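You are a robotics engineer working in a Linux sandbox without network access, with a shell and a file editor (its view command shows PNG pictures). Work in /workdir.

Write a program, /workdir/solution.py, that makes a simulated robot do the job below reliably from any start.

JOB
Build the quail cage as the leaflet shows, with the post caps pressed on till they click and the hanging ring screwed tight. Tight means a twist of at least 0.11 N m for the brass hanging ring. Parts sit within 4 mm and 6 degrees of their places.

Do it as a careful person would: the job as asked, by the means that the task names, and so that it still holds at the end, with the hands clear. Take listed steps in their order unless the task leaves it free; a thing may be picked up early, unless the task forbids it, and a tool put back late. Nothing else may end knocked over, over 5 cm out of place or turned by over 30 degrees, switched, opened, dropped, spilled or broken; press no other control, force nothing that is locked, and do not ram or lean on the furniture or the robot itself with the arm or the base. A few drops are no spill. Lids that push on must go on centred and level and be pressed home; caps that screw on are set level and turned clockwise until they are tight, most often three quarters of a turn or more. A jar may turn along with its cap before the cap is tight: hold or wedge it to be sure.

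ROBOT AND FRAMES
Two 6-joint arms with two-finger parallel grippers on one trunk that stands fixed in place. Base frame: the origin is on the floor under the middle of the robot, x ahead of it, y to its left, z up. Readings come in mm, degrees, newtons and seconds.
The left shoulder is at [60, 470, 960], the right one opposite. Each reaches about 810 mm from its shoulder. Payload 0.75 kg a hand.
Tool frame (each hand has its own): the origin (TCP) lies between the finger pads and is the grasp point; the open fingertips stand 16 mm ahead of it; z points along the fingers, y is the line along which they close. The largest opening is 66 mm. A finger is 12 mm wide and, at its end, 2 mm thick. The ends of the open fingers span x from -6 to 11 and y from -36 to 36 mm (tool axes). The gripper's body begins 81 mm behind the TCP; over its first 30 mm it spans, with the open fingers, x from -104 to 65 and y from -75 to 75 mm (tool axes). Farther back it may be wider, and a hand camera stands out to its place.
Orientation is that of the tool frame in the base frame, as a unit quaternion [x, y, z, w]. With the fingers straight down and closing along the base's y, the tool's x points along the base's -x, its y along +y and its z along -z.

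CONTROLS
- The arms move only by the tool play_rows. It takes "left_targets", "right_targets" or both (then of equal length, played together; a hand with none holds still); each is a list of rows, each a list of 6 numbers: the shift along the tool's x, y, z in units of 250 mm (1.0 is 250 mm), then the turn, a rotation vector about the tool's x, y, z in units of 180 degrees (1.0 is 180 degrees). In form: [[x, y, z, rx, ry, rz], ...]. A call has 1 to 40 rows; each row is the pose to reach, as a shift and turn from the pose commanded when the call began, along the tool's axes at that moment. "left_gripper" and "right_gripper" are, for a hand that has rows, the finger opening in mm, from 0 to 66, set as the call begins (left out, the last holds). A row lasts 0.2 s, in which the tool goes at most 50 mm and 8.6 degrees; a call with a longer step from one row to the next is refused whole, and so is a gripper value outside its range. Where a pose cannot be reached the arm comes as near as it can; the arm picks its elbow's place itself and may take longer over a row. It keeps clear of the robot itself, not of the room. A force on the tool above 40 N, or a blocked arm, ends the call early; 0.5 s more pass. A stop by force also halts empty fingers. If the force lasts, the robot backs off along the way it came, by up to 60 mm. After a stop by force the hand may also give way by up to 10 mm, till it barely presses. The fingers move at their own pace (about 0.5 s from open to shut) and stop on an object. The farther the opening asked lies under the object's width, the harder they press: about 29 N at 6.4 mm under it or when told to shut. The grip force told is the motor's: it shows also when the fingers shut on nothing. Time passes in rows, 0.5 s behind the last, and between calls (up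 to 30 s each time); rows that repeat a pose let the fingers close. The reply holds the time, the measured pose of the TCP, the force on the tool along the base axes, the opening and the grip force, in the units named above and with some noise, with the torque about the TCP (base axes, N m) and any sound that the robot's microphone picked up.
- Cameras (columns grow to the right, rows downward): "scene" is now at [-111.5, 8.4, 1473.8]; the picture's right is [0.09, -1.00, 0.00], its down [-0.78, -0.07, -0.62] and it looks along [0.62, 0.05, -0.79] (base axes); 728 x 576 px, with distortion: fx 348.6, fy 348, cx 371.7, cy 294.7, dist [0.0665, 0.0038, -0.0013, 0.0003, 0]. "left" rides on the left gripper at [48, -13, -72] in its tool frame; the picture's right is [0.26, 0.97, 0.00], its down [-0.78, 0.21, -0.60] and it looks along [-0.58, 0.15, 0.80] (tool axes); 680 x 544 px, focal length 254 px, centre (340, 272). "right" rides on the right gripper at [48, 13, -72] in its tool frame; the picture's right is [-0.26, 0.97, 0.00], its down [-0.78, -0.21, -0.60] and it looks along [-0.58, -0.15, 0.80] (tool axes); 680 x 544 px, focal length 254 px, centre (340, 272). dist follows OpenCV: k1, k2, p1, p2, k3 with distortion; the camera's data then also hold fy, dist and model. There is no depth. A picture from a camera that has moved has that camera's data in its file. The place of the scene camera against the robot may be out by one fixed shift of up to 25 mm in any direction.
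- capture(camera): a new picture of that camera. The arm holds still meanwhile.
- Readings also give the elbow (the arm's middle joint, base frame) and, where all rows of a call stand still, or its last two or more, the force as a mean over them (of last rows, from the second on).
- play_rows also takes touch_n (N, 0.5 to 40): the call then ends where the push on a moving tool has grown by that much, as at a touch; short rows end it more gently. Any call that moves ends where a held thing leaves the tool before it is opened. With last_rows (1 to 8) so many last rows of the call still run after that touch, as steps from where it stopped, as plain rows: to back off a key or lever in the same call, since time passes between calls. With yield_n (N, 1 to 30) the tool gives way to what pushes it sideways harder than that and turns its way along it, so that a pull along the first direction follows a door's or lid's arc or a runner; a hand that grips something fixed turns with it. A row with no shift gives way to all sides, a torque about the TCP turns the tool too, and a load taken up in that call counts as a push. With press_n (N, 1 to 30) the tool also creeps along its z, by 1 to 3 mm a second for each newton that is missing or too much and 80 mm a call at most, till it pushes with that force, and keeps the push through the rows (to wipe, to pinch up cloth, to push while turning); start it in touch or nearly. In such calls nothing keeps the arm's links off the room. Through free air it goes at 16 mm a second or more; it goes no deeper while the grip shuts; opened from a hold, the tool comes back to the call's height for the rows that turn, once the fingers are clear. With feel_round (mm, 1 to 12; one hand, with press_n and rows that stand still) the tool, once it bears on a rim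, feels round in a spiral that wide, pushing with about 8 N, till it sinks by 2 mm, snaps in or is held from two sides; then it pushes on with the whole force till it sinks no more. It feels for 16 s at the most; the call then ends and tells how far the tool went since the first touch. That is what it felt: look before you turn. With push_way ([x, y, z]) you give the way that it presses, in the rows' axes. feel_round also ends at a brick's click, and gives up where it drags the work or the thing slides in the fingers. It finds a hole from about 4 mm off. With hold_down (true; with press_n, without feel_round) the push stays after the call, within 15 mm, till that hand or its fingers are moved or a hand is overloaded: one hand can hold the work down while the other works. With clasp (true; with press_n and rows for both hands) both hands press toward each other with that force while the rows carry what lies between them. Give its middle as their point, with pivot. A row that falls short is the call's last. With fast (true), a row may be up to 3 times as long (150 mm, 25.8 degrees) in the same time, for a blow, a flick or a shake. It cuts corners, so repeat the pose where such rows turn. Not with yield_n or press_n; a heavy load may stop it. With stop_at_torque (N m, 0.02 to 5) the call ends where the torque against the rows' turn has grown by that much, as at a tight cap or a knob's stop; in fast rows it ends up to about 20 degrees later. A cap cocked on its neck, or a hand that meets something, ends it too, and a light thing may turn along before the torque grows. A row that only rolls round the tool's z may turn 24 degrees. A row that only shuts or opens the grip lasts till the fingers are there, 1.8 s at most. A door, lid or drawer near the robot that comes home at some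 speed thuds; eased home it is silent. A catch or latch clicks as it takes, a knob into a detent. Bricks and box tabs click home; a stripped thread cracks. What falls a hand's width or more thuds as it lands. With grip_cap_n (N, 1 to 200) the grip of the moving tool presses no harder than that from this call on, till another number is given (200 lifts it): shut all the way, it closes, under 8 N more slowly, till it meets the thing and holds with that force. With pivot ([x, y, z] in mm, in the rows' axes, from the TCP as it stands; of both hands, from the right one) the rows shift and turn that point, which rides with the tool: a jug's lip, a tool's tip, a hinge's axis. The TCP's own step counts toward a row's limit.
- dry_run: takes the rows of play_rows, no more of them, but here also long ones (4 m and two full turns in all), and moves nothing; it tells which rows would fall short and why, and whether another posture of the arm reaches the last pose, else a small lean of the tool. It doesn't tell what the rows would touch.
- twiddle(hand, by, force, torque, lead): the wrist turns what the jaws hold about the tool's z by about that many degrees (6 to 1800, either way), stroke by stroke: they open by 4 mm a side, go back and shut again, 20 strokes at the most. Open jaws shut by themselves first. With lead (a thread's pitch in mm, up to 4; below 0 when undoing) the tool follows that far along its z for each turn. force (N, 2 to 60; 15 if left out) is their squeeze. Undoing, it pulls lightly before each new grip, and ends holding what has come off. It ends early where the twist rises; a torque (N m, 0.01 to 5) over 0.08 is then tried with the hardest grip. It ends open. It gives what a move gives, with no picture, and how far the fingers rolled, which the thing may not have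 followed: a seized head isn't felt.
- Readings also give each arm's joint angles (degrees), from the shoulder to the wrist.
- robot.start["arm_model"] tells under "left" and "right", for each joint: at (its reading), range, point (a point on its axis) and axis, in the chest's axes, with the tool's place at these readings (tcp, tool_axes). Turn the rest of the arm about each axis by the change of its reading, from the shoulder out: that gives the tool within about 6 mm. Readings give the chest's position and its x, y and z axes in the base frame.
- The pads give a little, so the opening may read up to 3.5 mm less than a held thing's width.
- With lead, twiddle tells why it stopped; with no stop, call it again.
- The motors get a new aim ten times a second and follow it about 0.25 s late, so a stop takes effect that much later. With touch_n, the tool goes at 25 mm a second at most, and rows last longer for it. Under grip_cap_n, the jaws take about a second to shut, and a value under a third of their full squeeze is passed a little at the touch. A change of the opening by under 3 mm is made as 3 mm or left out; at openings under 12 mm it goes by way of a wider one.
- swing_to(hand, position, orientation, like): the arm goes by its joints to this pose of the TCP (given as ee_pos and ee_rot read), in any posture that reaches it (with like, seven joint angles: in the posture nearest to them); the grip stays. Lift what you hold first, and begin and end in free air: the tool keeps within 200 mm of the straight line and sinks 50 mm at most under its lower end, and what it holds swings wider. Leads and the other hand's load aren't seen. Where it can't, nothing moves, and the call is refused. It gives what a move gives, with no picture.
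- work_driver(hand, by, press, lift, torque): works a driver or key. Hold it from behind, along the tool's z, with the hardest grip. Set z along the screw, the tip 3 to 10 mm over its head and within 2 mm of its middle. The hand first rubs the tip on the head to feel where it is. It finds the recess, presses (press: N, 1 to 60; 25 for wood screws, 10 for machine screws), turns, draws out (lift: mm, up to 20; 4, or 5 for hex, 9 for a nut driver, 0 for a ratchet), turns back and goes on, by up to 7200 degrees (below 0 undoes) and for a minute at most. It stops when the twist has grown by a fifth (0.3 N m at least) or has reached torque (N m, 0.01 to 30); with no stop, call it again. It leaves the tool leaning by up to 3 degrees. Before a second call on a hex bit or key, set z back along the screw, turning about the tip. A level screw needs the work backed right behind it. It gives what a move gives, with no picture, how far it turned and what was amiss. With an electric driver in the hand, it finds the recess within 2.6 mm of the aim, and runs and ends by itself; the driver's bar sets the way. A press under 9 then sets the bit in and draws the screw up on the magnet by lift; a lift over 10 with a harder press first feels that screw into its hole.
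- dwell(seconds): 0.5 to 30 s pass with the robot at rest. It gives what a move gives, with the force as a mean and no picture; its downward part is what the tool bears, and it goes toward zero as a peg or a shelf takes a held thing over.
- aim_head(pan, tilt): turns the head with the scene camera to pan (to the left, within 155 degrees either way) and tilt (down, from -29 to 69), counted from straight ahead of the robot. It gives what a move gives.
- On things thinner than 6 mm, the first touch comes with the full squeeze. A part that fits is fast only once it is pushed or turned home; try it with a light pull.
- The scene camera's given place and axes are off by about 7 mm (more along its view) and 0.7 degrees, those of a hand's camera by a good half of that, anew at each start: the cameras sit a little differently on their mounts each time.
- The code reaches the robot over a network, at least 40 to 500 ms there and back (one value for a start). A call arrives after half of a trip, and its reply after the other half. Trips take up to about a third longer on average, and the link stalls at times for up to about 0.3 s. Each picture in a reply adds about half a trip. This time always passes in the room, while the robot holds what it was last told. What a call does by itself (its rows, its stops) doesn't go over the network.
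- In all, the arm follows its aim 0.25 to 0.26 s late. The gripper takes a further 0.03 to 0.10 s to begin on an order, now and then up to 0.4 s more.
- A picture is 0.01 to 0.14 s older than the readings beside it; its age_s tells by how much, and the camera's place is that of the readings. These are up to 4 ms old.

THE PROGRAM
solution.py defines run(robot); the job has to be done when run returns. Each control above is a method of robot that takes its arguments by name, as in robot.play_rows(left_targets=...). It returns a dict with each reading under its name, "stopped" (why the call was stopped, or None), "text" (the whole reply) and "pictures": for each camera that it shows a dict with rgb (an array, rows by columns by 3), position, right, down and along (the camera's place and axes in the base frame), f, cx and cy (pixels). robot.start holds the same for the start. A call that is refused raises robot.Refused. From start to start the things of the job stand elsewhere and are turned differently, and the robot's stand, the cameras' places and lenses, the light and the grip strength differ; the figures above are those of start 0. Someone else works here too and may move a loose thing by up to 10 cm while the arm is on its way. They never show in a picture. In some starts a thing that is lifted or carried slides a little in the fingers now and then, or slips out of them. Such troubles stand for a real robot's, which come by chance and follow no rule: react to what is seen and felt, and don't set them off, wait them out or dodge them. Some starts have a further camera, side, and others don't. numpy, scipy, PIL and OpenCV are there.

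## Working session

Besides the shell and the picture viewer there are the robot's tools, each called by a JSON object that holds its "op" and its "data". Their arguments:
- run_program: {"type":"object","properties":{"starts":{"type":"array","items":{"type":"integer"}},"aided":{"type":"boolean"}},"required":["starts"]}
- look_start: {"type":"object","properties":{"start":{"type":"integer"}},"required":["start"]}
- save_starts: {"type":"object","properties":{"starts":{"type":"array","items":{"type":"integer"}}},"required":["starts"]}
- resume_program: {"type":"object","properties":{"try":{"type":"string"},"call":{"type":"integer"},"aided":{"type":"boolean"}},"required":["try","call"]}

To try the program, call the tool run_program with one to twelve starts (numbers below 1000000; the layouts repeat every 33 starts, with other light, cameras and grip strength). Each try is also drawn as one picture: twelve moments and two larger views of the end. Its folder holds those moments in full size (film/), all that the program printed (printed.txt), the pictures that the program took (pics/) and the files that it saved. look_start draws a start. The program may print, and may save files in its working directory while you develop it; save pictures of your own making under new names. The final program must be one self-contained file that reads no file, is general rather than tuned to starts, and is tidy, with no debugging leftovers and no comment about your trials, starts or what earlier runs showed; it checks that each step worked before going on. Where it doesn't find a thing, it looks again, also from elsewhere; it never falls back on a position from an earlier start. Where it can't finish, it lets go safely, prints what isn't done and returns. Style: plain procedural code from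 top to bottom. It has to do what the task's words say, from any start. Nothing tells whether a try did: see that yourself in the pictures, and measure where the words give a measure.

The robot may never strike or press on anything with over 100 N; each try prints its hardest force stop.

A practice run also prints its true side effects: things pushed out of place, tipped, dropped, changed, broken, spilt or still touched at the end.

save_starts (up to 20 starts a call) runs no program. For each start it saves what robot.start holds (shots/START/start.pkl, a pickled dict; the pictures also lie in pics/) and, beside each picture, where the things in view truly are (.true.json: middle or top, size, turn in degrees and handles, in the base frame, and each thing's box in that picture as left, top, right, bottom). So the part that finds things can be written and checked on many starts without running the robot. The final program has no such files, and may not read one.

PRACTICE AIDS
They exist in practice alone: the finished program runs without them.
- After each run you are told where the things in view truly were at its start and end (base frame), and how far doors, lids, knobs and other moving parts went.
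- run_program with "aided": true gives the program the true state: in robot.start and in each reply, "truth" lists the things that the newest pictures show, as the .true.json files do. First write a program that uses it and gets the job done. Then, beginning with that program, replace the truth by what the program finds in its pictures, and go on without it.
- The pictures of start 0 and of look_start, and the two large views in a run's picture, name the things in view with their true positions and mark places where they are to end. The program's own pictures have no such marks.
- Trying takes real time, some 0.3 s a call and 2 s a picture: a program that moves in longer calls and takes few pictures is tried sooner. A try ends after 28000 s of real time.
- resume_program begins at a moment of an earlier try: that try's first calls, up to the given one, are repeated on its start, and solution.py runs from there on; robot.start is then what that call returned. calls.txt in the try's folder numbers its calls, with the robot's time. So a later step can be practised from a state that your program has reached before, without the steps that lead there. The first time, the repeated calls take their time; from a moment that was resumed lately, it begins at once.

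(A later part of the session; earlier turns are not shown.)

```bash
cd /workdir; wc -l src/*.py; cat build.sh; cat src/a_arm.py src/b_parts.py
```

```text
   151 src/a_arm.py
   152 src/b_parts.py
   412 src/c_see.py
   303 src/d_move.py
   195 src/e_look.py
   190 src/f_find.py
   366 src/g_handle.py
   427 src/h_job.py
    93 src/z_run.py
  2289 total
#!/bin/bash
# build.sh            -> final file;  [STOP=..] [QUIET=0] build.sh main.py [checkpoint] -> development build
cd /workdir
if [ -z "$1" ]; then cat src/*.py | sed -e :a -e '/^\n*$/{$d;N;ba' -e '}' > solution.py
else (cat src/*.py dev/dog.py dev/tru.py dev/hook.py; echo "DOG=${DOG:-4500};RESUME='${2:+/workdir/$2}'"; sed "s/@STOP@/$STOP/;s/@QUIET@/${QUIET:-0}/" $1) > solution.py; fi
python3 -m py_compile solution.py
"""Builds the quail cage of the leaflet with two soft arms.

One Kalman filter holds the errors of the arms and cameras and the pose of every part. It is fed with
the parts' edges as found in the pictures. Units: mm, degrees, newtons; a pose is a 4 x 4 matrix.
"""
from functools import cache
from types import SimpleNamespace

import cv2
import numpy as np

cv2.setNumThreads(1)
inv = np.linalg.inv
norm = np.linalg.norm
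W = SimpleNamespace()  # all that is known about the robot and the table; filled in by begin()

# ---------------------------------------------------------------- poses

UP = np.array([0.0, 0.0, 1.0])


def turn(vector):
    """Rotation matrix of a rotation vector in degrees."""
    return cv2.Rodrigues(np.radians(np.array(vector, float)))[0]


def turn_of(R):
    """Rotation vector, in degrees, of a rotation matrix."""
    skew = np.array([R[2, 1] - R[1, 2], R[0, 2] - R[2, 0], R[1, 0] - R[0, 1]]) / 2
    size, cos = norm(skew), (np.trace(R) - 1) / 2
    if size < 1e-4 and cos < 0:
        return np.degrees(cv2.Rodrigues(np.array(R))[0].ravel())
    return skew * np.degrees(np.arctan2(size, cos)) / max(size, 1e-12)


def pose(place=(0, 0, 0), R=None):
    M = np.eye(4)
    M[:3, 3] = place
    if R is not None:
        M[:3, :3] = R
    return M


def flat(x, y, z, yaw=0.0):
    return pose([x, y, z], turn([0, 0, yaw]))


def yaw_of(M, axis=0):
    return np.degrees(np.arctan2(M[1, axis], M[0, axis]))


def wrap(angle, period=360.0):
    return (angle + period / 2) % period - period / 2


def carry(M, points):
    return np.asarray(points, float) @ M[:3, :3].T + M[:3, 3]


def lifted(M, height):
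    return pose([0, 0, height]) @ M


def between(A, B, share):
    return pose(A[:3, 3] + share * (B - A)[:3, 3], turn(share * turn_of(B[:3, :3] @ A[:3, :3].T)) @ A[:3, :3])


def unit(v):
    return v / np.maximum(norm(v, axis=-1, keepdims=True), 1e-9)


def cross(a, b):
    return a[..., [1, 2, 0]] * b[..., [2, 0, 1]] - a[..., [2, 0, 1]] * b[..., [1, 2, 0]]


def pointing(yaw, tilt, roll=0.0):
    """Tool axes: fingers down, swung up by tilt towards the direction yaw, then rolled."""
    return turn([0, 0, yaw]) @ turn([0, 180 - tilt, 0]) @ turn([0, 0, roll])


# ---------------------------------------------------------------- the arms

HANDS = ("left", "right")
OTHER = {"left": "right", "right": "left"}
SENSE = {"left": -1, "right": 1}  # the arms are mirror images
SHOULDER = {"left": np.array([60.0, 470.0, 960.0]), "right": np.array([60.0, -470.0, 960.0])}
UPPER_ARM, FOREARM, WRIST = np.array([60.0, 0.0, 300.0]), 300.0, 199.8
JOINT_LOW = np.array([-120, -70, 24, -165, 12, -171.0])  # clear of the stops and the singular postures
JOINT_HIGH = np.array([120, 66, 165, 165, 120, 171.0])


def base_of(hand, true):
    """The pose of an arm's shoulder: the true one, or the one that the robot reckons with."""
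    return where(hand + " base") if true else pose(SHOULDER[hand])


def links(hand, q, true=True):
    """Tool pose, and a point on each joint's axis with the axis itself."""
    s, base = SENSE[hand], base_of(hand, true)
    shoulder, R = base[:3, 3], base[:3, :3] @ turn([0, 0, s * q[0]])
    side = R[:, 1]
    elbow = shoulder + R @ turn([0, q[1], 0]) @ UPPER_ARM
    R = R @ turn([0, q[1] + q[2] - 90, 0])
    wrist, along = elbow + FOREARM * R[:, 0], R[:, 0]
    R = R @ turn([s * q[3], 0, 0])
    hinge = R[:, 1]
    R = R @ turn([0, q[4] + 90, 0]) @ turn([0, 0, s * q[5]])
    return (pose(wrist + WRIST * R[:, 2], R), np.array([shoulder, shoulder, elbow, wrist, wrist, wrist]),
            np.array([s * base[:3, 2], side, side, s * along, hinge, s * R[:, 2]]))


def forward(hand, q, true=True):
    return links(hand, q, true)[0]


def backward(hand, M, true=True):
    """Joint angles for a tool pose, with the elbow up and the wrist bent forward; None beyond reach."""
    M = inv(base_of(hand, true)) @ M
    s, w = SENSE[hand], M[:3, 3] - WRIST * M[:3, 2]
    d, upper = norm(w), norm(UPPER_ARM)
    if not 60 < d < upper + FOREARM - 0.1:
        return None
    azimuth, rise = np.degrees([np.arctan2(w[1], w[0]), np.arcsin(w[2] / d)])
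    a = np.degrees(np.arccos((upper ** 2 + d * d - FOREARM ** 2) / (2 * upper * d)))
    b = np.degrees(np.arccos((FOREARM ** 2 + d * d - upper ** 2) / (2 * FOREARM * d)))
    lean = 90 - rise - a - np.degrees(np.arctan2(UPPER_ARM[0], UPPER_ARM[2]))
    R = (turn([0, 0, azimuth]) @ turn([0, b - rise, 0])).T @ M[:3, :3]
    roll, bend, spin = np.degrees([np.arctan2(R[1, 2], -R[2, 2]), np.arccos(np.clip(R[0, 2], -1, 1)),
                                   np.arctan2(R[0, 1], -R[0, 0])])
    return np.array([s * azimuth, lean, b - rise + 90 - lean, s * roll, bend, s * spin])


def weight_on(hand, q):
    """Torque of the arm's own weight about each joint, in N m."""
    tool, points, axes = links(hand, q, False)
    middles = np.array([0.3 * points[1] + 0.7 * points[2], 0.4 * points[2] + 0.6 * points[3],
                        carry(tool, [-8, 0, -105])])
    pulls = np.array([[1, 1, 1], [1, 1, 1], [0, 1, 1], [0, 0, 1], [0, 0, 1], [0, 0, 1]]) * [7.8, 7.3, 7.1]
    return (cross(pulls @ middles - pulls.sum(1)[:, None] * points, -UP) * axes).sum(1) / 1000


def twists(points, axes):
    """Twists (speed at the origin, spin) of turns by one degree about the given axes, as columns."""
    return np.radians(np.hstack([cross(points, axes), axes])).T


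def speeds(twist, point):
    """How a point moves under each column of twist."""
    return twist[:3] + cross(twist[3:].T, np.asarray(point, float)).T


# ---------------------------------------------------------------- shapes of the parts

TABLE = 733.0
COLOURS = dict(table=(120, 130, 145), walnut=(108, 75, 58), beech=(165, 138, 102),
               rack=(125, 104, 78), brass=(160, 122, 42), wire=(185, 165, 100), red=(145, 52, 55), teal=(48, 108, 120),
               crimson=(120, 52, 68), yellow=(175, 152, 62), blue=(100, 120, 195), white=(190, 197, 208),
               sand=(185, 165, 135), grit=(138, 140, 148), seed=(140, 108, 45),
               hole=(45, 32, 25), paper=(175, 180, 190), metal=(55, 57, 68))
FLOOR, WELL_DEPTH = 30.0, 14.0
WELLS = {"dish": (0.0, 34.0, 28.6), "blue": (36.0, -40.0, 21.6), "yellow": (-36.0, -40.0, 21.6)}  # x, y, radius
CUP_RADIUS = {"dish": 28.0, "blue": 21.0, "yellow": 21.0}
CORNER, TENON, POST_TOP, PEG_TOP = 85.0, 14.0, 140.0, 163.0  # a post's heights count from the top of its tenon
GROOVE = 6.7
PANEL_HEIGHT = {"wall": 139.0, "gate": 46.0, "door": 92.0}
ROOF_PLATE, KNOB_TOP, STUD_TOP = 8.0, 72.0, 84.0
CAP_OUTLINE = [(9.7, 0), (9.7, 13), (10.8, 16.5), (9.3, 22), (0.8, 31.5)]  # radius, height
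BARREL, EYE_MIDDLE, EYE, WIRE = (11.8, 14.5), 31.3, 14.0, 2.6
QUARTERS = [np.array([x, y, 0.0]) for x, y in ((1, 1), (-1, 1), (-1, -1), (1, -1))]
POSTS, CAPS = [f"post {k}" for k in range(4)], [f"cap {k}" for k in range(4)]
PANELS = ["gate", "door", "wall 0", "wall 1", "wall 2"]
SMALL = [*WELLS, "ring", *CAPS]
PARTS = ["floor", "roof", *POSTS, *PANELS, *SMALL]
POST_SLOTS = [flat(395 + 65 * k, -180, 20) for k in range(4)]  # on the racks, whose frame lies on the table
PANEL_SLOTS = [flat(360 + 60 * k, 260, 6, 90) for k in range(5)]


def edge_rows(points, along, out, one, two, colour, beyond=None):
    """Edge samples: place, direction, way out, the two faces' normals, colour inside, colour outside or 0."""
    columns = (points, along, out, one, two, COLOURS[colour], COLOURS[beyond] if beyond else (0, 0, 0))
    return np.hstack([np.broadcast_to(np.asarray(c, float), np.shape(points)) for c in columns])


def spaced(length, step):
    count = max(2, int(length / step))
    return ((np.arange(count) + 0.5) / count - 0.5) * (length - min(2.0, 0.2 * length))


def box_edges(middle, size, colour, step=6.0):
    rows, axes = [], np.eye(3)
    for k in range(3):
        for a, b, _ in QUARTERS:
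            one, two = a * axes[k - 1], b * axes[k - 2]
            points = middle + (one + two) * size / 2 + spaced(size[k], step)[:, None] * axes[k]
            rows.append(edge_rows(points, axes[k], one + two, one, two, colour))
    return np.vstack(rows)


def spokes(count, phase=0.0):
    a = (np.arange(count) + phase) * 2 * np.pi / count
    return np.stack([np.cos(a), np.sin(a), 0 * a], 1)


def circle_edges(middle, radius, colour, beyond, count=24):
    out = spokes(count)
    return edge_rows(middle + radius * out, cross(UP, out), out, UP, -UP, colour, beyond)


def lathe_edges(outline, colour, step=2.5):
    """Edges of a turned body whose outline is given as (radius, height) from the bottom up."""
    outline = np.array([(0, outline[0][1]), *outline, (0, outline[-1][1])], float)
    slopes = unit(np.diff(outline, axis=0))
    rows, out = [], spokes(48)
    for k in range(1, len(outline) - 1):
        rim = spokes(int(np.clip(3 * outline[k, 0], 6, 48)))
        one, two = (dz * rim - dr * UP for dr, dz in slopes[k - 1:k + 1])
        rows.append(edge_rows(outline[k, 0] * rim + outline[k, 1] * UP, cross(UP, rim), one + two, one, two, colour))
    for k in range(1, len(outline) - 2):
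        dr, dz = slopes[k]
        one, two = (dz * spokes(48, phase) - dr * UP for phase in (-0.5, 0.5))
        for t in spaced(norm(outline[k + 1] - outline[k]), step):
            r, z = (outline[k] + outline[k + 1]) / 2 + t * slopes[k]
            rows.append(edge_rows(r * out + z * UP, dr * out + dz * UP, one + two, one, two, colour))
    return np.vstack(rows)


def eye_edges():
    rows, across = [], np.array([0.0, 1.0, 0.0])
    for out in spokes(28)[:, [0, 2, 1]]:
        if out[2] > -0.8:
            normal, one, two = (spokes(16, phase)[:, :2] @ [out, across] for phase in (0, -0.5, 0.5))
            rows.append(edge_rows(EYE_MIDDLE * UP + EYE * out + WIRE * normal, cross(out, across), normal, one, two,
                                  "wire"))
    return np.vstack(rows)


def post_edges():
    """The corners of a post, its ends beside the grooves, and the lips of the grooves."""
    rows, heights = [], np.arange(2.0, POST_TOP, 5)[:, None] * UP
    for out in spokes(4):
        side, ribs = cross(UP, out), np.array([-9.5, -7.5, -5.5, 5.5, 7.5, 9.5])[:, None]
        rows.append(edge_rows(11 * (out + side) + heights, UP, out + side, out, side, "walnut"))
        rows.append(edge_rows(11 * out + ribs * side, side, out - UP, out, -UP, "walnut"))
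        rows.append(edge_rows(11 * out + ribs[[0, 1, 4, 5]] * side + POST_TOP * UP, side, out + UP, out, UP, "walnut"))
        rows += [edge_rows(11 * out + GROOVE / 2 * lip + heights[1:-3:2], UP, lip, out, -out, "hole", "walnut")
                 for lip in (side, -side)]
    return np.vstack(rows)


def shape(boxes=(), lathes=(), marks=(), plain=(), drums=(), hollow=()):
    """A shape from boxes (middle, size, colour), turned bodies (outline, colour) and further edges. Of plain
    boxes and drums no edges are looked for, and hollow boxes can be seen through. The shape's solids are
    rows of middle, half size, roundness, opacity and colour; its hull is a cloud of points on its outside."""
    solids = [[*m, *np.divide(s, 2), 0, opaque, *COLOURS[c]]
              for some, opaque in ((boxes, 1), (plain, 1), (hollow, 0)) for m, s, c in some]
    for outline, colour in [*lathes, *drums]:
        radius, low, high = max(r for r, _ in outline), outline[0][1], outline[-1][1]
        solids.append([0, 0, (low + high) / 2, radius, radius, (high - low) / 2, 1, 1, *COLOURS[colour]])
    rows = [box_edges(np.array(m, float), np.array(s, float), c) for m, s, c in boxes]
    rows += [lathe_edges(*body) for body in lathes] + list(marks)
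    unseen = [box_edges(np.array(m, float), np.array(s, float), c) for m, s, c in plain]
    hull = np.vstack(rows + unseen + [lathe_edges(*body) for body in drums])[:, :3]
    return SimpleNamespace(solids=np.array(solids), edges=np.vstack(rows + [np.zeros((0, 21))]), hull=hull)


def make_shapes():
    shapes = {}
    marks = [circle_edges([x, y, 0], r, "hole", "walnut") for x, y, r in WELLS.values()]
    for corner in QUARTERS:
        for out in spokes(4):
            points = CORNER * corner + 7.1 * out + spaced(12, 3.5)[:, None] * cross(UP, out)
            marks.append(edge_rows(points, cross(UP, out), out, UP, -UP, "hole", "walnut"))
    shapes["floor"] = shape([((0, 0, -FLOOR / 2), (210, 210, FLOOR), "walnut")], marks=marks)
    for name, colour, filling in (("dish", "white", "sand"), ("blue", "blue", "grit"), ("yellow", "yellow", "seed")):
        r = CUP_RADIUS[name]
        rim = [circle_edges(32 * UP, r - 0.4, colour, None, 48), circle_edges(32 * UP, r - 3, filling, colour, 36)]
        collar = [(r + 2, WELL_DEPTH), (r + 2, WELL_DEPTH + 2)]  # hides the edge of the well
        shapes[name] = shape(drums=[([(r, 0), (r, 31.5)], colour), (collar, colour)], marks=rim)
    shapes["post"] = shape(lathes=[([(4.8, POST_TOP), (4.8, PEG_TOP - 3.5), (2.5, PEG_TOP)], "beech")],
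                           marks=[post_edges()], plain=[((0, 0, POST_TOP / 2), (22, 22, POST_TOP), "walnut"),
                                                        ((0, 0, -TENON / 2), (13, 13, TENON), "walnut")])
    for name, colour in (("wall", "beech"), ("gate", "red"), ("door", "teal")):
        h = PANEL_HEIGHT[name]
        shapes[name] = shape([((0, 0, z), (156, 6, 12), colour) for z in (6, h - 6)]
                             + [((x, 0, h / 2), (12, 6, h - 24), colour) for x in (-72, 72)],
                             plain=[((0, 0, h / 2), (132, 3, h - 24), "beech")])
    shapes["roof"] = shape([((0, 0, ROOF_PLATE / 2), (200, 200, ROOF_PLATE), "walnut")],
                           [([(12.5, 48), (12.5, KNOB_TOP)], "walnut"), ([(2.7, KNOB_TOP), (2.7, STUD_TOP)], "brass")],
                           [circle_edges(CORNER * c + ROOF_PLATE * UP, 5.5, "hole", "walnut", 12) for c in QUARTERS],
                           drums=[([(r, ROOF_PLATE), (r, z)], "crimson") for r, z in ((67, 22), (54, 36), (36, 47))])
    shapes["cap"] = shape(lathes=[(CAP_OUTLINE, "brass")])
    shapes["ring"] = shape(lathes=[([(BARREL[0], 0), BARREL], "brass")], marks=[eye_edges()],
                           hollow=[((0, 0, EYE_MIDDLE), (2 * (EYE + WIRE), 2 * WIRE, 2 * (EYE + WIRE)), "brass")])
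    blocks = [((slot[0, 3] + x, 260 + y, 20), (6, 18, 28), "rack") for slot in PANEL_SLOTS for x in (-7, 7)
              for y in (-70, 70)]
    shapes["racks"] = shape([((492.5, -180, 10), (255, 40, 20), "rack")]
                            + [((480, 260 + y, 3), (300, 18, 6), "rack") for y in (-70, 70)], plain=blocks)
    shapes["leaflet"] = shape(plain=[((10, 0, 142), (20, 430, 284), "paper")])
    shapes["trunk"] = shape(plain=[((0, 0, 790), (370, 1200, 100), "metal")]
                            + [((40, y, 870), (200, 170, 140), "metal") for y in (-470, 470)])
    return shapes
```

```bash
cd /workdir; cat src/d_move.py src/e_look.py
```

```text
# ---------------------------------------------------------------- driving the joints

LAG = np.array([[0.15, 0.5, 0.72, 0.15, 0.3, 0.1], [-0.15, -0.1, -0.25, -0.15, -0.2, -0.1]])  # going down, going up
LAG_LOAD = np.array([[0, 0.3, 0, 1.0, 1.2, 0], [0, 0.07, 0, 1.0, 1.2, 0]])  # more degrees for each N m
STILL = np.array([0.025, 0.04, 0.04, 0.1, 0.1, 0.15])  # smaller turns of a joint are not tried
GIVE = np.array([0.13, 0.13, 0.13, 0.7, 0.6, 1.5])  # degrees that a joint gives way for each N m from outside
EVERY = np.arange(6)


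class Trouble(Exception):
    """A step did not work."""


def joints_read(hand, reply):
    """The joint angles of a reply, sharpened by the finer reading of the tool's place."""
    q = np.delete(np.array(reply[hand + "_joint angles"], float), 2)
    tool, points, axes = links(hand, q, False)
    J = speeds(twists(points, axes), tool[:3, 3])
    return q + J.T @ np.linalg.solve(J @ J.T + 4 * np.eye(3), reply[hand + "_ee_pos"] - tool[:3, 3])


def order(control, **arguments):
    """Calls a control of the robot and takes in the readings."""
    try:
        W.reply = getattr(W.robot, control)(**arguments)
    except W.robot.Refused as refusal:
        raise Trouble(f"{control} was refused: {refusal}") from refusal
    W.clicks += "snap" in W.reply["text"] or "click" in W.reply["text"]
    for hand in HANDS:
        note_joints(hand, joints_read(hand, W.reply))
        W.arm[hand].opening = W.reply[hand + "_opening"]
    return W.reply


def reach(hand, M):
    """Joint angles for a tool pose, or None if there are none within the limits."""
    q = backward(hand, M)
    return q if q is not None and (q > JOINT_LOW).all() and (q < JOINT_HIGH).all() else None


def lag(hand, q, way):
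    """By how much the joints come to rest beside their aim when they last went this way (0 down, 1 up)."""
    arm = W.arm[hand]
    return (arm.lag + arm.local_lag * fading(q, arm.q) + LAG_LOAD * weight_on(hand, q))[way, EVERY]


def fading(q, before):
    return np.exp(-np.abs(q - before).sum() / 40)


def effort(hand, path):
    """For each leg of a joint path, the share of a row's longest step that it takes."""
    tools = np.array([forward(hand, q, False) for q in path])
    shift = norm(np.diff(tools[:, :3, 3], axis=0), axis=1)
    swing = np.degrees(norm(np.diff(tools[:, :3, :3], axis=0), axis=(1, 2)) / 2 ** 0.5)
    return np.max([shift / 48, swing / 8.3, np.abs(np.diff(path, axis=0)).max(1) / 12], axis=0)


def play(hand, aims, opening=None, at_once=20, **options):
    """Plays joint aims as rows. Returns False if the robot stopped before their end."""
    arm, tools = W.arm[hand], []
    for last, aim, share in zip([arm.aim, *aims], aims, effort(hand, [arm.aim, *aims])):
        count = int(share) + 1
        tools += [last + (aim - last) * k / count for k in range(1, count + 1)]
    if opening is not None:
        options[hand + "_gripper"] = float(opening)
    for start in range(0, len(tools), at_once):
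        steps = [inv(forward(hand, arm.aim, False)) @ forward(hand, q, False) for q in tools[start:start + at_once]]
        rows = [[*map(float, M[:3, 3] / 250), *map(float, turn_of(M[:3, :3]) / 180)] for M in steps]
        reply = order("play_rows", **{hand + "_targets": rows}, **options)
        arm.aim = tools[start + len(steps) - 1]
        if reply["stopped"]:
            arm.aim, arm.anchored = arm.q.copy(), False
            return False
    return True


def drive(hand, path, pace=0.85, opening=None, free=True):
    """Follows a path of true joint angles, aiming ahead by the lag. In free air the lag is learnt."""
    arm, path = W.arm[hand], np.array([angles(hand), *path])
    along = np.r_[0, np.cumsum(effort(hand, path) + 1e-9)]
    count = int(along[-1] / pace + min(2.0, 4 * along[-1])) + 1
    tempo = np.minimum(np.minimum(np.arange(1, count + 1), np.arange(count, 0, -1)), 3)
    marks = along[-1] * np.cumsum(tempo) / tempo.sum()
    before, last, aim, way, aims = arm.q, arm.q, arm.aim, arm.way, []
    for q in np.array([np.interp(marks, along, column) for column in path.T]).T:
        wanted = q - joint_error(hand)
        moving = np.abs(wanted - last) > STILL
        way, last = np.where(moving, wanted > last, way), np.where(moving, wanted, last)
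        aim = np.where(moving, wanted - lag(hand, wanted, way), aim)
        aims.append(aim)
    arm.way = way
    if not play(hand, aims + [aim], opening):
        raise Trouble(f"the {hand} arm was stopped: {W.reply['stopped']}")
    if norm((where(hand) - forward(hand, path[-1]))[:3, 3]) > 25:
        raise Trouble(f"the {hand} arm is held up")
    arm.local_lag *= fading(arm.q, before)
    expected, reached = forward(hand, arm.aim + lag(hand, arm.q, way), False), forward(hand, arm.q, False)
    if free and norm(turn_of(reached[:3, :3] @ expected[:3, :3].T)) > 2:
        arm.anchored = False
    if free and arm.anchored:
        surprise = np.where(last != before, np.clip(arm.q - arm.aim - lag(hand, arm.q, way), -0.5, 0.5), 0)
        arm.lag[way, EVERY] += 0.15 * surprise
        arm.local_lag[way, EVERY] += 0.5 * surprise
        arm.lag, arm.local_lag = np.clip(arm.lag, LAG - 0.8, LAG + 0.8), np.clip(arm.local_lag, -0.7, 0.7)


def anchor(hand):
    """Makes the robot's aim known again; rows count from it."""
    arm = W.arm[hand]
    tool = forward(hand, arm.q, False)
    angle = np.radians(turn_of(tool[:3, :3]))
    quaternion = [*(np.sin(norm(angle) / 2) * unit(angle)), np.cos(norm(angle) / 2)]
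    arm.aim, arm.anchored = arm.q.copy(), True
    order("swing_to", hand=hand, position=tool[:3, 3].tolist(), orientation=list(map(float, quaternion)),
          like=np.insert(arm.q, 2, 0).tolist())


def set_fingers(hand, opening):
    if not play(hand, [W.arm[hand].aim] * 2, opening):
        raise Trouble(f"the {hand} fingers were stopped: {W.reply['stopped']}")


def press(hand, tool, force):
    """Aims so that the fingertips, at the present height over this pose, press straight down with about this force."""
    q = backward(hand, lifted(tool, (where(hand) - tool)[2, 3]))
    q = angles(hand) if q is None else q
    M, points, axes = links(hand, q)
    lever = np.degrees(speeds(twists(points, axes), carry(M, TIPS[0]))[2]) / 1000
    arm = W.arm[hand]
    arm.way = np.where(np.abs(lever) > 0.05, lever < 0, arm.way).astype(int)
    start, aim = arm.aim, q - joint_error(hand) - lag(hand, q, arm.way) - GIVE * lever * force
    return play(hand, [start + (aim - start) * share for share in (0.25, 0.5, 0.75, 1, 1)])


def line(hand, start, end):
    """Joint angles along a straight way of the tool, or None if it leaves the arm's reach."""
    count = int(norm((end - start)[:3, 3]) / 12 + norm(turn_of(end[:3, :3] @ start[:3, :3].T)) / 5) + 1
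    path = [backward(hand, between(start, end, k / count)) for k in range(1, count + 1)]
    if any(q is None or (q < JOINT_LOW - 6).any() or (q > JOINT_HIGH + 4).any() for q in path):
        return None
    return path


def slide(hand, end, pace=0.3, opening=None, free=True):
    path = line(hand, where(hand), end)
    if path is None:
        raise Trouble(f"the {hand} arm does not reach far enough")
    drive(hand, path, pace, opening, free)


def settle(hand, end, points, tolerance, tries=5):
    """Moves the tool to a pose until the points that it carries (tool frame) are level with their places."""
    for _ in range(tries):
        miss = carry(where(hand), points) - carry(end, points)
        if norm(miss * [1, 1, 0.4], axis=1).max() < tolerance:
            return
        slide(hand, end)


# ---------------------------------------------------------------- keeping clear

def gaps(world, balls):
    """Gap between each ball and the nearest solid or the table."""
    offset = balls[:, None, :3] - world.middle
    ball, k = np.nonzero(norm(offset, axis=2) < norm(world.half, axis=1) + balls[:, 3:] + 25)
    local = np.einsum("ni,nij->nj", offset[ball, k], world.axes[k])
    beyond, round_ = np.abs(local) - world.half[k], world.round[k]
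    beyond[round_, 0], beyond[round_, 1] = norm(local[round_, :2], axis=1) - world.half[k[round_], 0], -1e3
    least = balls[:, 2] - TABLE
    np.minimum.at(least, ball, norm(np.maximum(beyond, 0), axis=1) + np.minimum(beyond.max(1), 0))
    return least - balls[:, 3]


def ball_gap(some, others):
    return (norm(some[:, None, :3] - others[:, :3], axis=2) - some[:, 3:] - others[:, 3]).min()


def tool_balls(hand, opening=None, loaded=True):
    """Balls round the hand and what it holds, in the tool's frame."""
    arm = W.arm[hand]
    balls = hand_balls(hand, arm.opening if opening is None else opening)
    if arm.held and loaded:
        points = W.shapes[kind(arm.held)].hull
        points = points[np.unique(np.round(points / 18), axis=0, return_index=True)[1]]
        balls = np.vstack([balls, np.c_[carry(inv(where(hand)) @ where(arm.held), points), np.full(len(points), 3)]])
    return balls


def room(hand, q, on_tool, world, other=None):
    """The arm's least gap to the things and to the other arm's balls. Big balls need more room than small ones."""
    balls = arm_balls(hand, q, on_tool)
    balls[:, 3] *= 1.12
    gap = min(gaps(world, balls).min(), 25.0)
    return gap if other is None else min(gap, ball_gap(balls, other) - 12)


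def other_balls(hand):
    other = OTHER[hand]
    return arm_balls(other, angles(other), tool_balls(other))


def strain(q):
    """Grows as the joints near their limits."""
    return np.square(np.maximum(1 - np.minimum(q - JOINT_LOW, JOINT_HIGH - q) / [20, 20, 30, 60, 30, 45], 0)).sum()


def sweep(hand, corners, upright):
    """A dense joint path through these postures. The tool's axis upright (tool frame) keeps pointing up."""
    path = []
    for a, b in zip(corners, corners[1:]):
        count = int((np.abs(b - a) / [2, 2, 2, 5, 5, 7]).max()) + 1
        for k in range(1, count + 1):
            q = a + (b - a) * k / count
            if upright is not None and k < count:
                tool = forward(hand, q)
                lean = cross(tool[:3, :3] @ upright, UP)
                R = turn(np.degrees(np.arcsin(min(norm(lean), 1))) * unit(lean)) @ tool[:3, :3]
                q = reach(hand, pose(tool[:3, 3] + WRIST * (R[:, 2] - tool[:3, 2]), R))
                if q is None or np.abs(q - (path or [a])[-1]).max() > 25:
                    return None
            path.append(q)
    return path


def detours(hand, q, upright):
    """Postures near q, from which the hand has more room: raised and drawn towards the shoulder."""
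    tool = forward(hand, q)
    inward = unit((SHOULDER[hand] - tool[:3, 3]) * [1, 1, 0])
    found = [reach(hand, pose(up * UP + back * inward) @ tool) for up, back in (
        (50, 0), (50, 40), (110, 0), (110, 50), (130, 25), (180, 40), (180, 110), (260, 130), (20, 100))]
    if upright is None:
        found += [q - [0, rise, 0, 0, 0, 0] for rise in (10, 22, 35) if q[1] - rise > JOINT_LOW[1]]
    return [p for p in found if p is not None]


def route(hand, goal, opening=None, margin=15):
    """A joint path to the goal that keeps the margin from everything, or None."""
    arm, start = W.arm[hand], angles(hand)
    world, other = solids(without=hand), other_balls(hand)
    on_tool = tool_balls(hand, max(arm.opening, opening or 0))
    upright = None
    if arm.held and kind(arm.held) not in ("cap", "ring") and where(arm.held)[2, 2] > 0.9:
        upright = where(arm.held)[:3, 2] @ where(hand)[:3, :3]
    ends = [(forward(hand, q)[:3, 3], min(room(hand, q, on_tool, world, other), 16) - 1) for q in (start, goal)]
    if ends[1][1] < -6:
        return None
    legs = {}

    def clear(a, b):
        key = a.tobytes() + b.tobytes()
        if key not in legs:
            path = sweep(hand, [a, b], upright)
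            for k in W.dice.permutation(len(path or ())):
                place = forward(hand, path[k])[:3, 3]
                needed = min([margin] + [gap + 0.15 * norm(place - end) for end, gap in ends])
                if room(hand, path[k], on_tool, world, other) < needed:
                    path = None
                    break
            legs[key] = path
        return legs[key]

    ways = [[a, b] for a in [start] + detours(hand, start, upright) for b in [goal] + detours(hand, goal, upright)]
    ways.sort(key=lambda way: effort(hand, [start, *way, goal]).sum())
    for way in ways + [[a, (a + b) / 2 + W.dice.normal(size=6) * [20, 15, 15, 25, 20, 25] - [0, 15, 0, 0, 0, 0], b]
                       for a, b in ways]:
        corners = [start, *way, goal]
        if all((q > JOINT_LOW - 6).all() and (q < JOINT_HIGH + 4).all() for q in way) and all(
                clear(a, b) for a, b in zip(corners, corners[1:])):
            return [q for a, b in zip(corners, corners[1:]) for q in clear(a, b)]
    return None


def park(hand):
    """Takes an empty hand out of the way, high up on its own side."""
    goal = reach(hand, pose([330, -SENSE[hand] * 470, 1080], pointing(0, 15)))
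    path = route(hand, goal) or route(hand, goal, margin=6)
    if path is None:
        raise Trouble(f"the {hand} arm finds no way back")
    drive(hand, path)


def make_way(hand, tools):
    """Sends the other arm off if it stands near these tool poses."""
    postures = [q for q in (backward(hand, tool) for tool in tools) if q is not None]
    balls = np.vstack([arm_balls(hand, q, tool_balls(hand, 66)) for q in postures])
    if ball_gap(balls, other_balls(hand)) < 22:
        park(OTHER[hand])


def travel(hand, goal, opening=None):
    """Takes the arm to a posture along a clear way, sending the other arm off if it must."""
    path = route(hand, goal, opening) or route(hand, goal, opening, 10)
    if path is None and not W.arm[OTHER[hand]].held:
        park(OTHER[hand])
        path = route(hand, goal, opening) or route(hand, goal, opening, 10) or route(hand, goal, opening, 5)
    if path is None:
        raise Trouble(f"the {hand} arm finds no clear way")
    drive(hand, path, 0.55 if W.arm[hand].held else 0.85, opening)
    if not W.arm[hand].anchored:
        anchor(hand)


# ---------------------------------------------------------------- looking

PAD_X = 2.7  # the middle of the pads in the tool's frame
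TIPS = [(PAD_X, 0, 12)]
SLIP = np.array([0.8, 0.15, 0.8, 0.4, 1.0, 0.3])  # how a part may shift in the fingers between two looks
NUDGE = np.array([1.0, 1.0, 0.1, 0.1, 0.1, 1.5])  # and how on the table


def capture(camera):
    data = W.robot.capture(camera=camera)["pictures"][camera]
    if camera in HANDS:
        q = backward(camera, camera_pose(data) @ inv(W.arm[camera].mount), False)
        if q is not None and np.abs(q - W.arm[camera].q).max() < 3:
            note_joints(camera, q)
    return data


def take_pictures(cameras):
    W.pics = [develop(camera, data) for camera, data in [(camera, capture(camera)) for camera in cameras]]


def refit(names):
    """Fits the racks and these bodies to the last pictures. Returns each body's best share of edges found, or None
    where it was not in view; W.shares has them for each camera."""
    names, W.shares = ["racks"] + names, {}
    for pic in W.pics:
        groups = [("racks", [name for name in names if not holder(name)], 5.0)]
        if "floor" in names:
            groups.append(("floor", with_riders("floor"), 2.0))
        for root, group, least_sway in groups:
            view = joint_view(pic, where(pic.eye), group)
            if len(view.u) > 40:
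                W.x += search(pic, view, locate(root)[1] - locate(pic.eye)[1], least_sway)
        W.shares[pic.camera] = {name: fit(pic, name) for name in names}
    return {name: best_share(name) for name in names}


def best_share(name):
    return max((shares[name] for shares in W.shares.values() if shares[name] is not None), default=None)


def holder(name):
    return next((hand for hand in HANDS if W.arm[hand].held == name), None)


def agreement(name):
    """Grows with each edge of a body and its riders that the last pictures show, and falls with each that is not."""
    total = 0.0
    for pic in W.pics:
        view = joint_view(pic, where(pic.eye), with_riders(name))
        if len(view.u):
            offset, clear = edge_offsets(pic, view, 1.0)
            total += np.sum(((clear > 0) & (np.abs(offset) < 1)) - 0.4)
    return total


def slide_plane(name):
    """The plane (x and y of a frame) in which a body may have slid, by how much (mm, mm, degrees), and how well
    its pose is known once the slide has been found."""
    M, parent = where(name), W.bodies[name].parent
    if parent is None:
        return pose(middle_ball(name, M)[0, :3]), np.array([8, 8, 10]), 2 * NUDGE
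    normal, middle, spread, rest = M[:3, 1], M[:3, 3], (breadth(name) / 4, 2, 3), np.ones(6)
    if parent in HANDS:
        normal, middle, spread, rest = where(parent)[:3, 1], carry(where(parent), TIPS[0]), (13, 4, 15), 2 * SLIP + 1
    down = unit(cross(normal, cross(normal, UP + 1e-3)))
    return pose(middle, np.c_[down, cross(normal, down), normal]), np.array(spread), rest


def slid(name):
    """The pose that fits the last pictures best if a body has slid a good way, or None if it has not."""
    (frame, spread, _), views = slide_plane(name), []
    for pic in W.pics:
        view = joint_view(pic, where(pic.eye), with_riders(name))
        if len(view.u) >= 12:
            views.append((pic, thinned(view, 130)))
    guesses = W.dice.normal(size=(1500, 3)) * W.dice.uniform(0.3, 1.5, (1500, 1)) * spread
    for blur in (4, 2, 2, 1, 1) if views else ():
        guesses[0], merit = 0, -0.004 * np.square(guesses / spread).sum(1)
        cos, sin = np.cos(np.radians(guesses[:, 2:])), np.sin(np.radians(guesses[:, 2:]))
        for pic, view in views:
            x, y, z = carry(inv(frame), view.points).T
            moved = np.stack([cos * x - sin * y + guesses[:, :1], sin * x + cos * y + guesses[:, 1:2], 0 * cos + z], -1)
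            u = project(pic, inv(frame) @ where(pic.eye), moved)
            merit += ((edge_scores(pic, view, u, blur) - 0.3) * inside(pic, u)).sum(1) / 130
        best = guesses[np.argsort(-merit)[:12]]
        guesses = np.vstack([guesses[:1], best, np.repeat(best, 25, 0) + 0.6 * blur * W.dice.normal(size=(300, 3))])
    if not views or np.abs(best[0]).max() < 2:
        return None
    return frame @ flat(*best[0, :2], 0, best[0, 2]) @ inv(frame) @ where(name)


def look(cameras, names, suspects=()):
    """Takes pictures and fits these bodies. For each of the suspects it also tries whether it has been jolted or
    has slid."""
    take_pictures(cameras)
    before = belief()
    refit(names)
    for name in suspects:
        for guess in (where, slid):
            poor = any(share[name] is not None and share[name] < 0.6 for share in W.shares.values())
            wanted = not found(best_share(name), 0.7) if name == "floor" else poor or guess is slid
            M = guess(name) if wanted else None
            if M is not None:
                stayed, score, local = belief(), agreement(name), inv(where(W.bodies[name].parent)) @ M
                believe(*before)
                shift(name, local, slide_plane(name)[2])
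                changed = belief()
                refit(names)
                if found(best_share(name)) and agreement(name) > max(score, 0) * 1.1 + 5:
                    before = changed
                else:
                    believe(*stayed)
    return {name: best_share(name) for name in names}


def found(share, least=0.45):
    return share is not None and share >= least


def unsure(hand):
    """How far (mm) the tool may be from where it is thought to be among the things."""
    J = speeds(locate(hand)[1] - locate("racks")[1], where(hand)[:3, 3])
    return np.trace(J @ W.P @ J.T) ** 0.5


def camera_at(hand, place, target, row, roll):
    """The tool pose that has the camera at this place, seeing the target in this row of its picture."""
    lens, mount = W.arm[hand].lens, W.arm[hand].mount
    ray = unit(mount[:3, :3] @ [0, (row - lens.centre[1]) / lens.f, 1])
    sight = unit(target - place)
    frames = [np.c_[a, unit(cross(a, b)), cross(a, unit(cross(a, b)))]
              for a, b in ((sight, (SHOULDER[hand] - target) * [1, 1, 0] - 300 * UP), (ray, np.array([1.0, 0, 0])))]
    R = frames[0] @ turn([roll, 0, 0]) @ frames[1].T
    return pose(place - R @ mount[:3, 3], R)


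def viewpoints(hand, target, world, other, distances=(150, 330), rises=(10, 75), count=28):
    """Postures, clear of everything, from which the hand's camera sees the target."""
    home, postures = np.degrees(np.arctan2(*(SHOULDER[hand] - target)[1::-1])), []
    on_tool = tool_balls(hand, 66) + [0, 0, 0, 1.5 * unsure(hand)]
    for _ in range(400 + 30 * count):
        azimuth, rise = home + W.dice.uniform(-110, 110), W.dice.uniform(*rises)
        place = target + W.dice.uniform(*distances) * turn([0, 0, azimuth]) @ turn([0, -rise, 0])[:, 0]
        q = reach(hand, camera_at(hand, place, target, W.dice.uniform(110, 240), W.dice.uniform(-180, 180)))
        if q is not None and strain(q) < 1.0 and room(hand, q, on_tool, world, other) > 20:
            postures.append(q)
            if len(postures) == count:
                break
    return postures


def doubt(hand, q, name, M, subject, world, balls):
    """How unsure (mm) the subject's points on a body at the pose M would be after a picture from the posture q."""
    arm = W.arm[hand]
    view = visible_edges(arm.lens, forward(hand, q) @ arm.mount, name, M, world, balls)
    H = information(view, np.minimum(view.contrast / 40, 1)) @ view.row if len(view.u) >= 16 else np.zeros((6, 6))
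    spread = inv(inv(subject.sway @ subject.sway.T) + H)
    levers = [speeds(np.eye(6), point) * [[1], [1], [0.5]] for point in subject.points]
    return np.mean([np.trace(S @ spread @ S.T) for S in levers]) ** 0.5


def subject_at(points, frame, spread):
    """Points to be watched, which may be off by shifts along and turns about the frame's axes."""
    shifts = np.vstack([frame[:3, :3], np.zeros((3, 3))])
    return SimpleNamespace(points=points, sway=np.hstack([shifts, twists(frame[:3, 3], frame[:3, :3].T)]) * spread)


def watch(hand, subjects, busy, moved, afresh):
    """Takes a free hand to where its camera best shows the subjects, if afresh from another side than now. busy
    holds the balls of the other arm in each posture that it will take, first the one in which it is watched."""
    world, taken, now = solids(moved=moved), np.vstack(busy), angles(hand)
    poses = {name: moved.get(name, where(name)) for name in subjects}
    target = np.vstack([subject.points for subject in subjects.values()]).mean(0)
    postures = viewpoints(hand, target, world, taken)
    if W.arm[hand].opening > 60 and room(hand, now, tool_balls(hand), world, taken) > 14:
        postures.append(now)

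    def sight(q):
        return unit(((forward(hand, q) @ W.arm[hand].mount)[:3, 3] - target) * [1, 1, 0])

    def cost(q):
        doubts = [doubt(hand, q, name, poses[name], subject, world, busy[0]) for name, subject in subjects.items()]
        stale = (sight(q) @ sight(now)) ** 2 if afresh else 0.08 * (q is not now)
        return np.mean(doubts) + 0.0004 * np.abs(q - now).sum() + 0.1 * strain(q) + stale

    for q in sorted(postures, key=cost)[:6]:
        if q is now:
            return
        path = route(hand, q, 66)
        if path is not None:
            return drive(hand, path, opening=66)
    park(hand)
```

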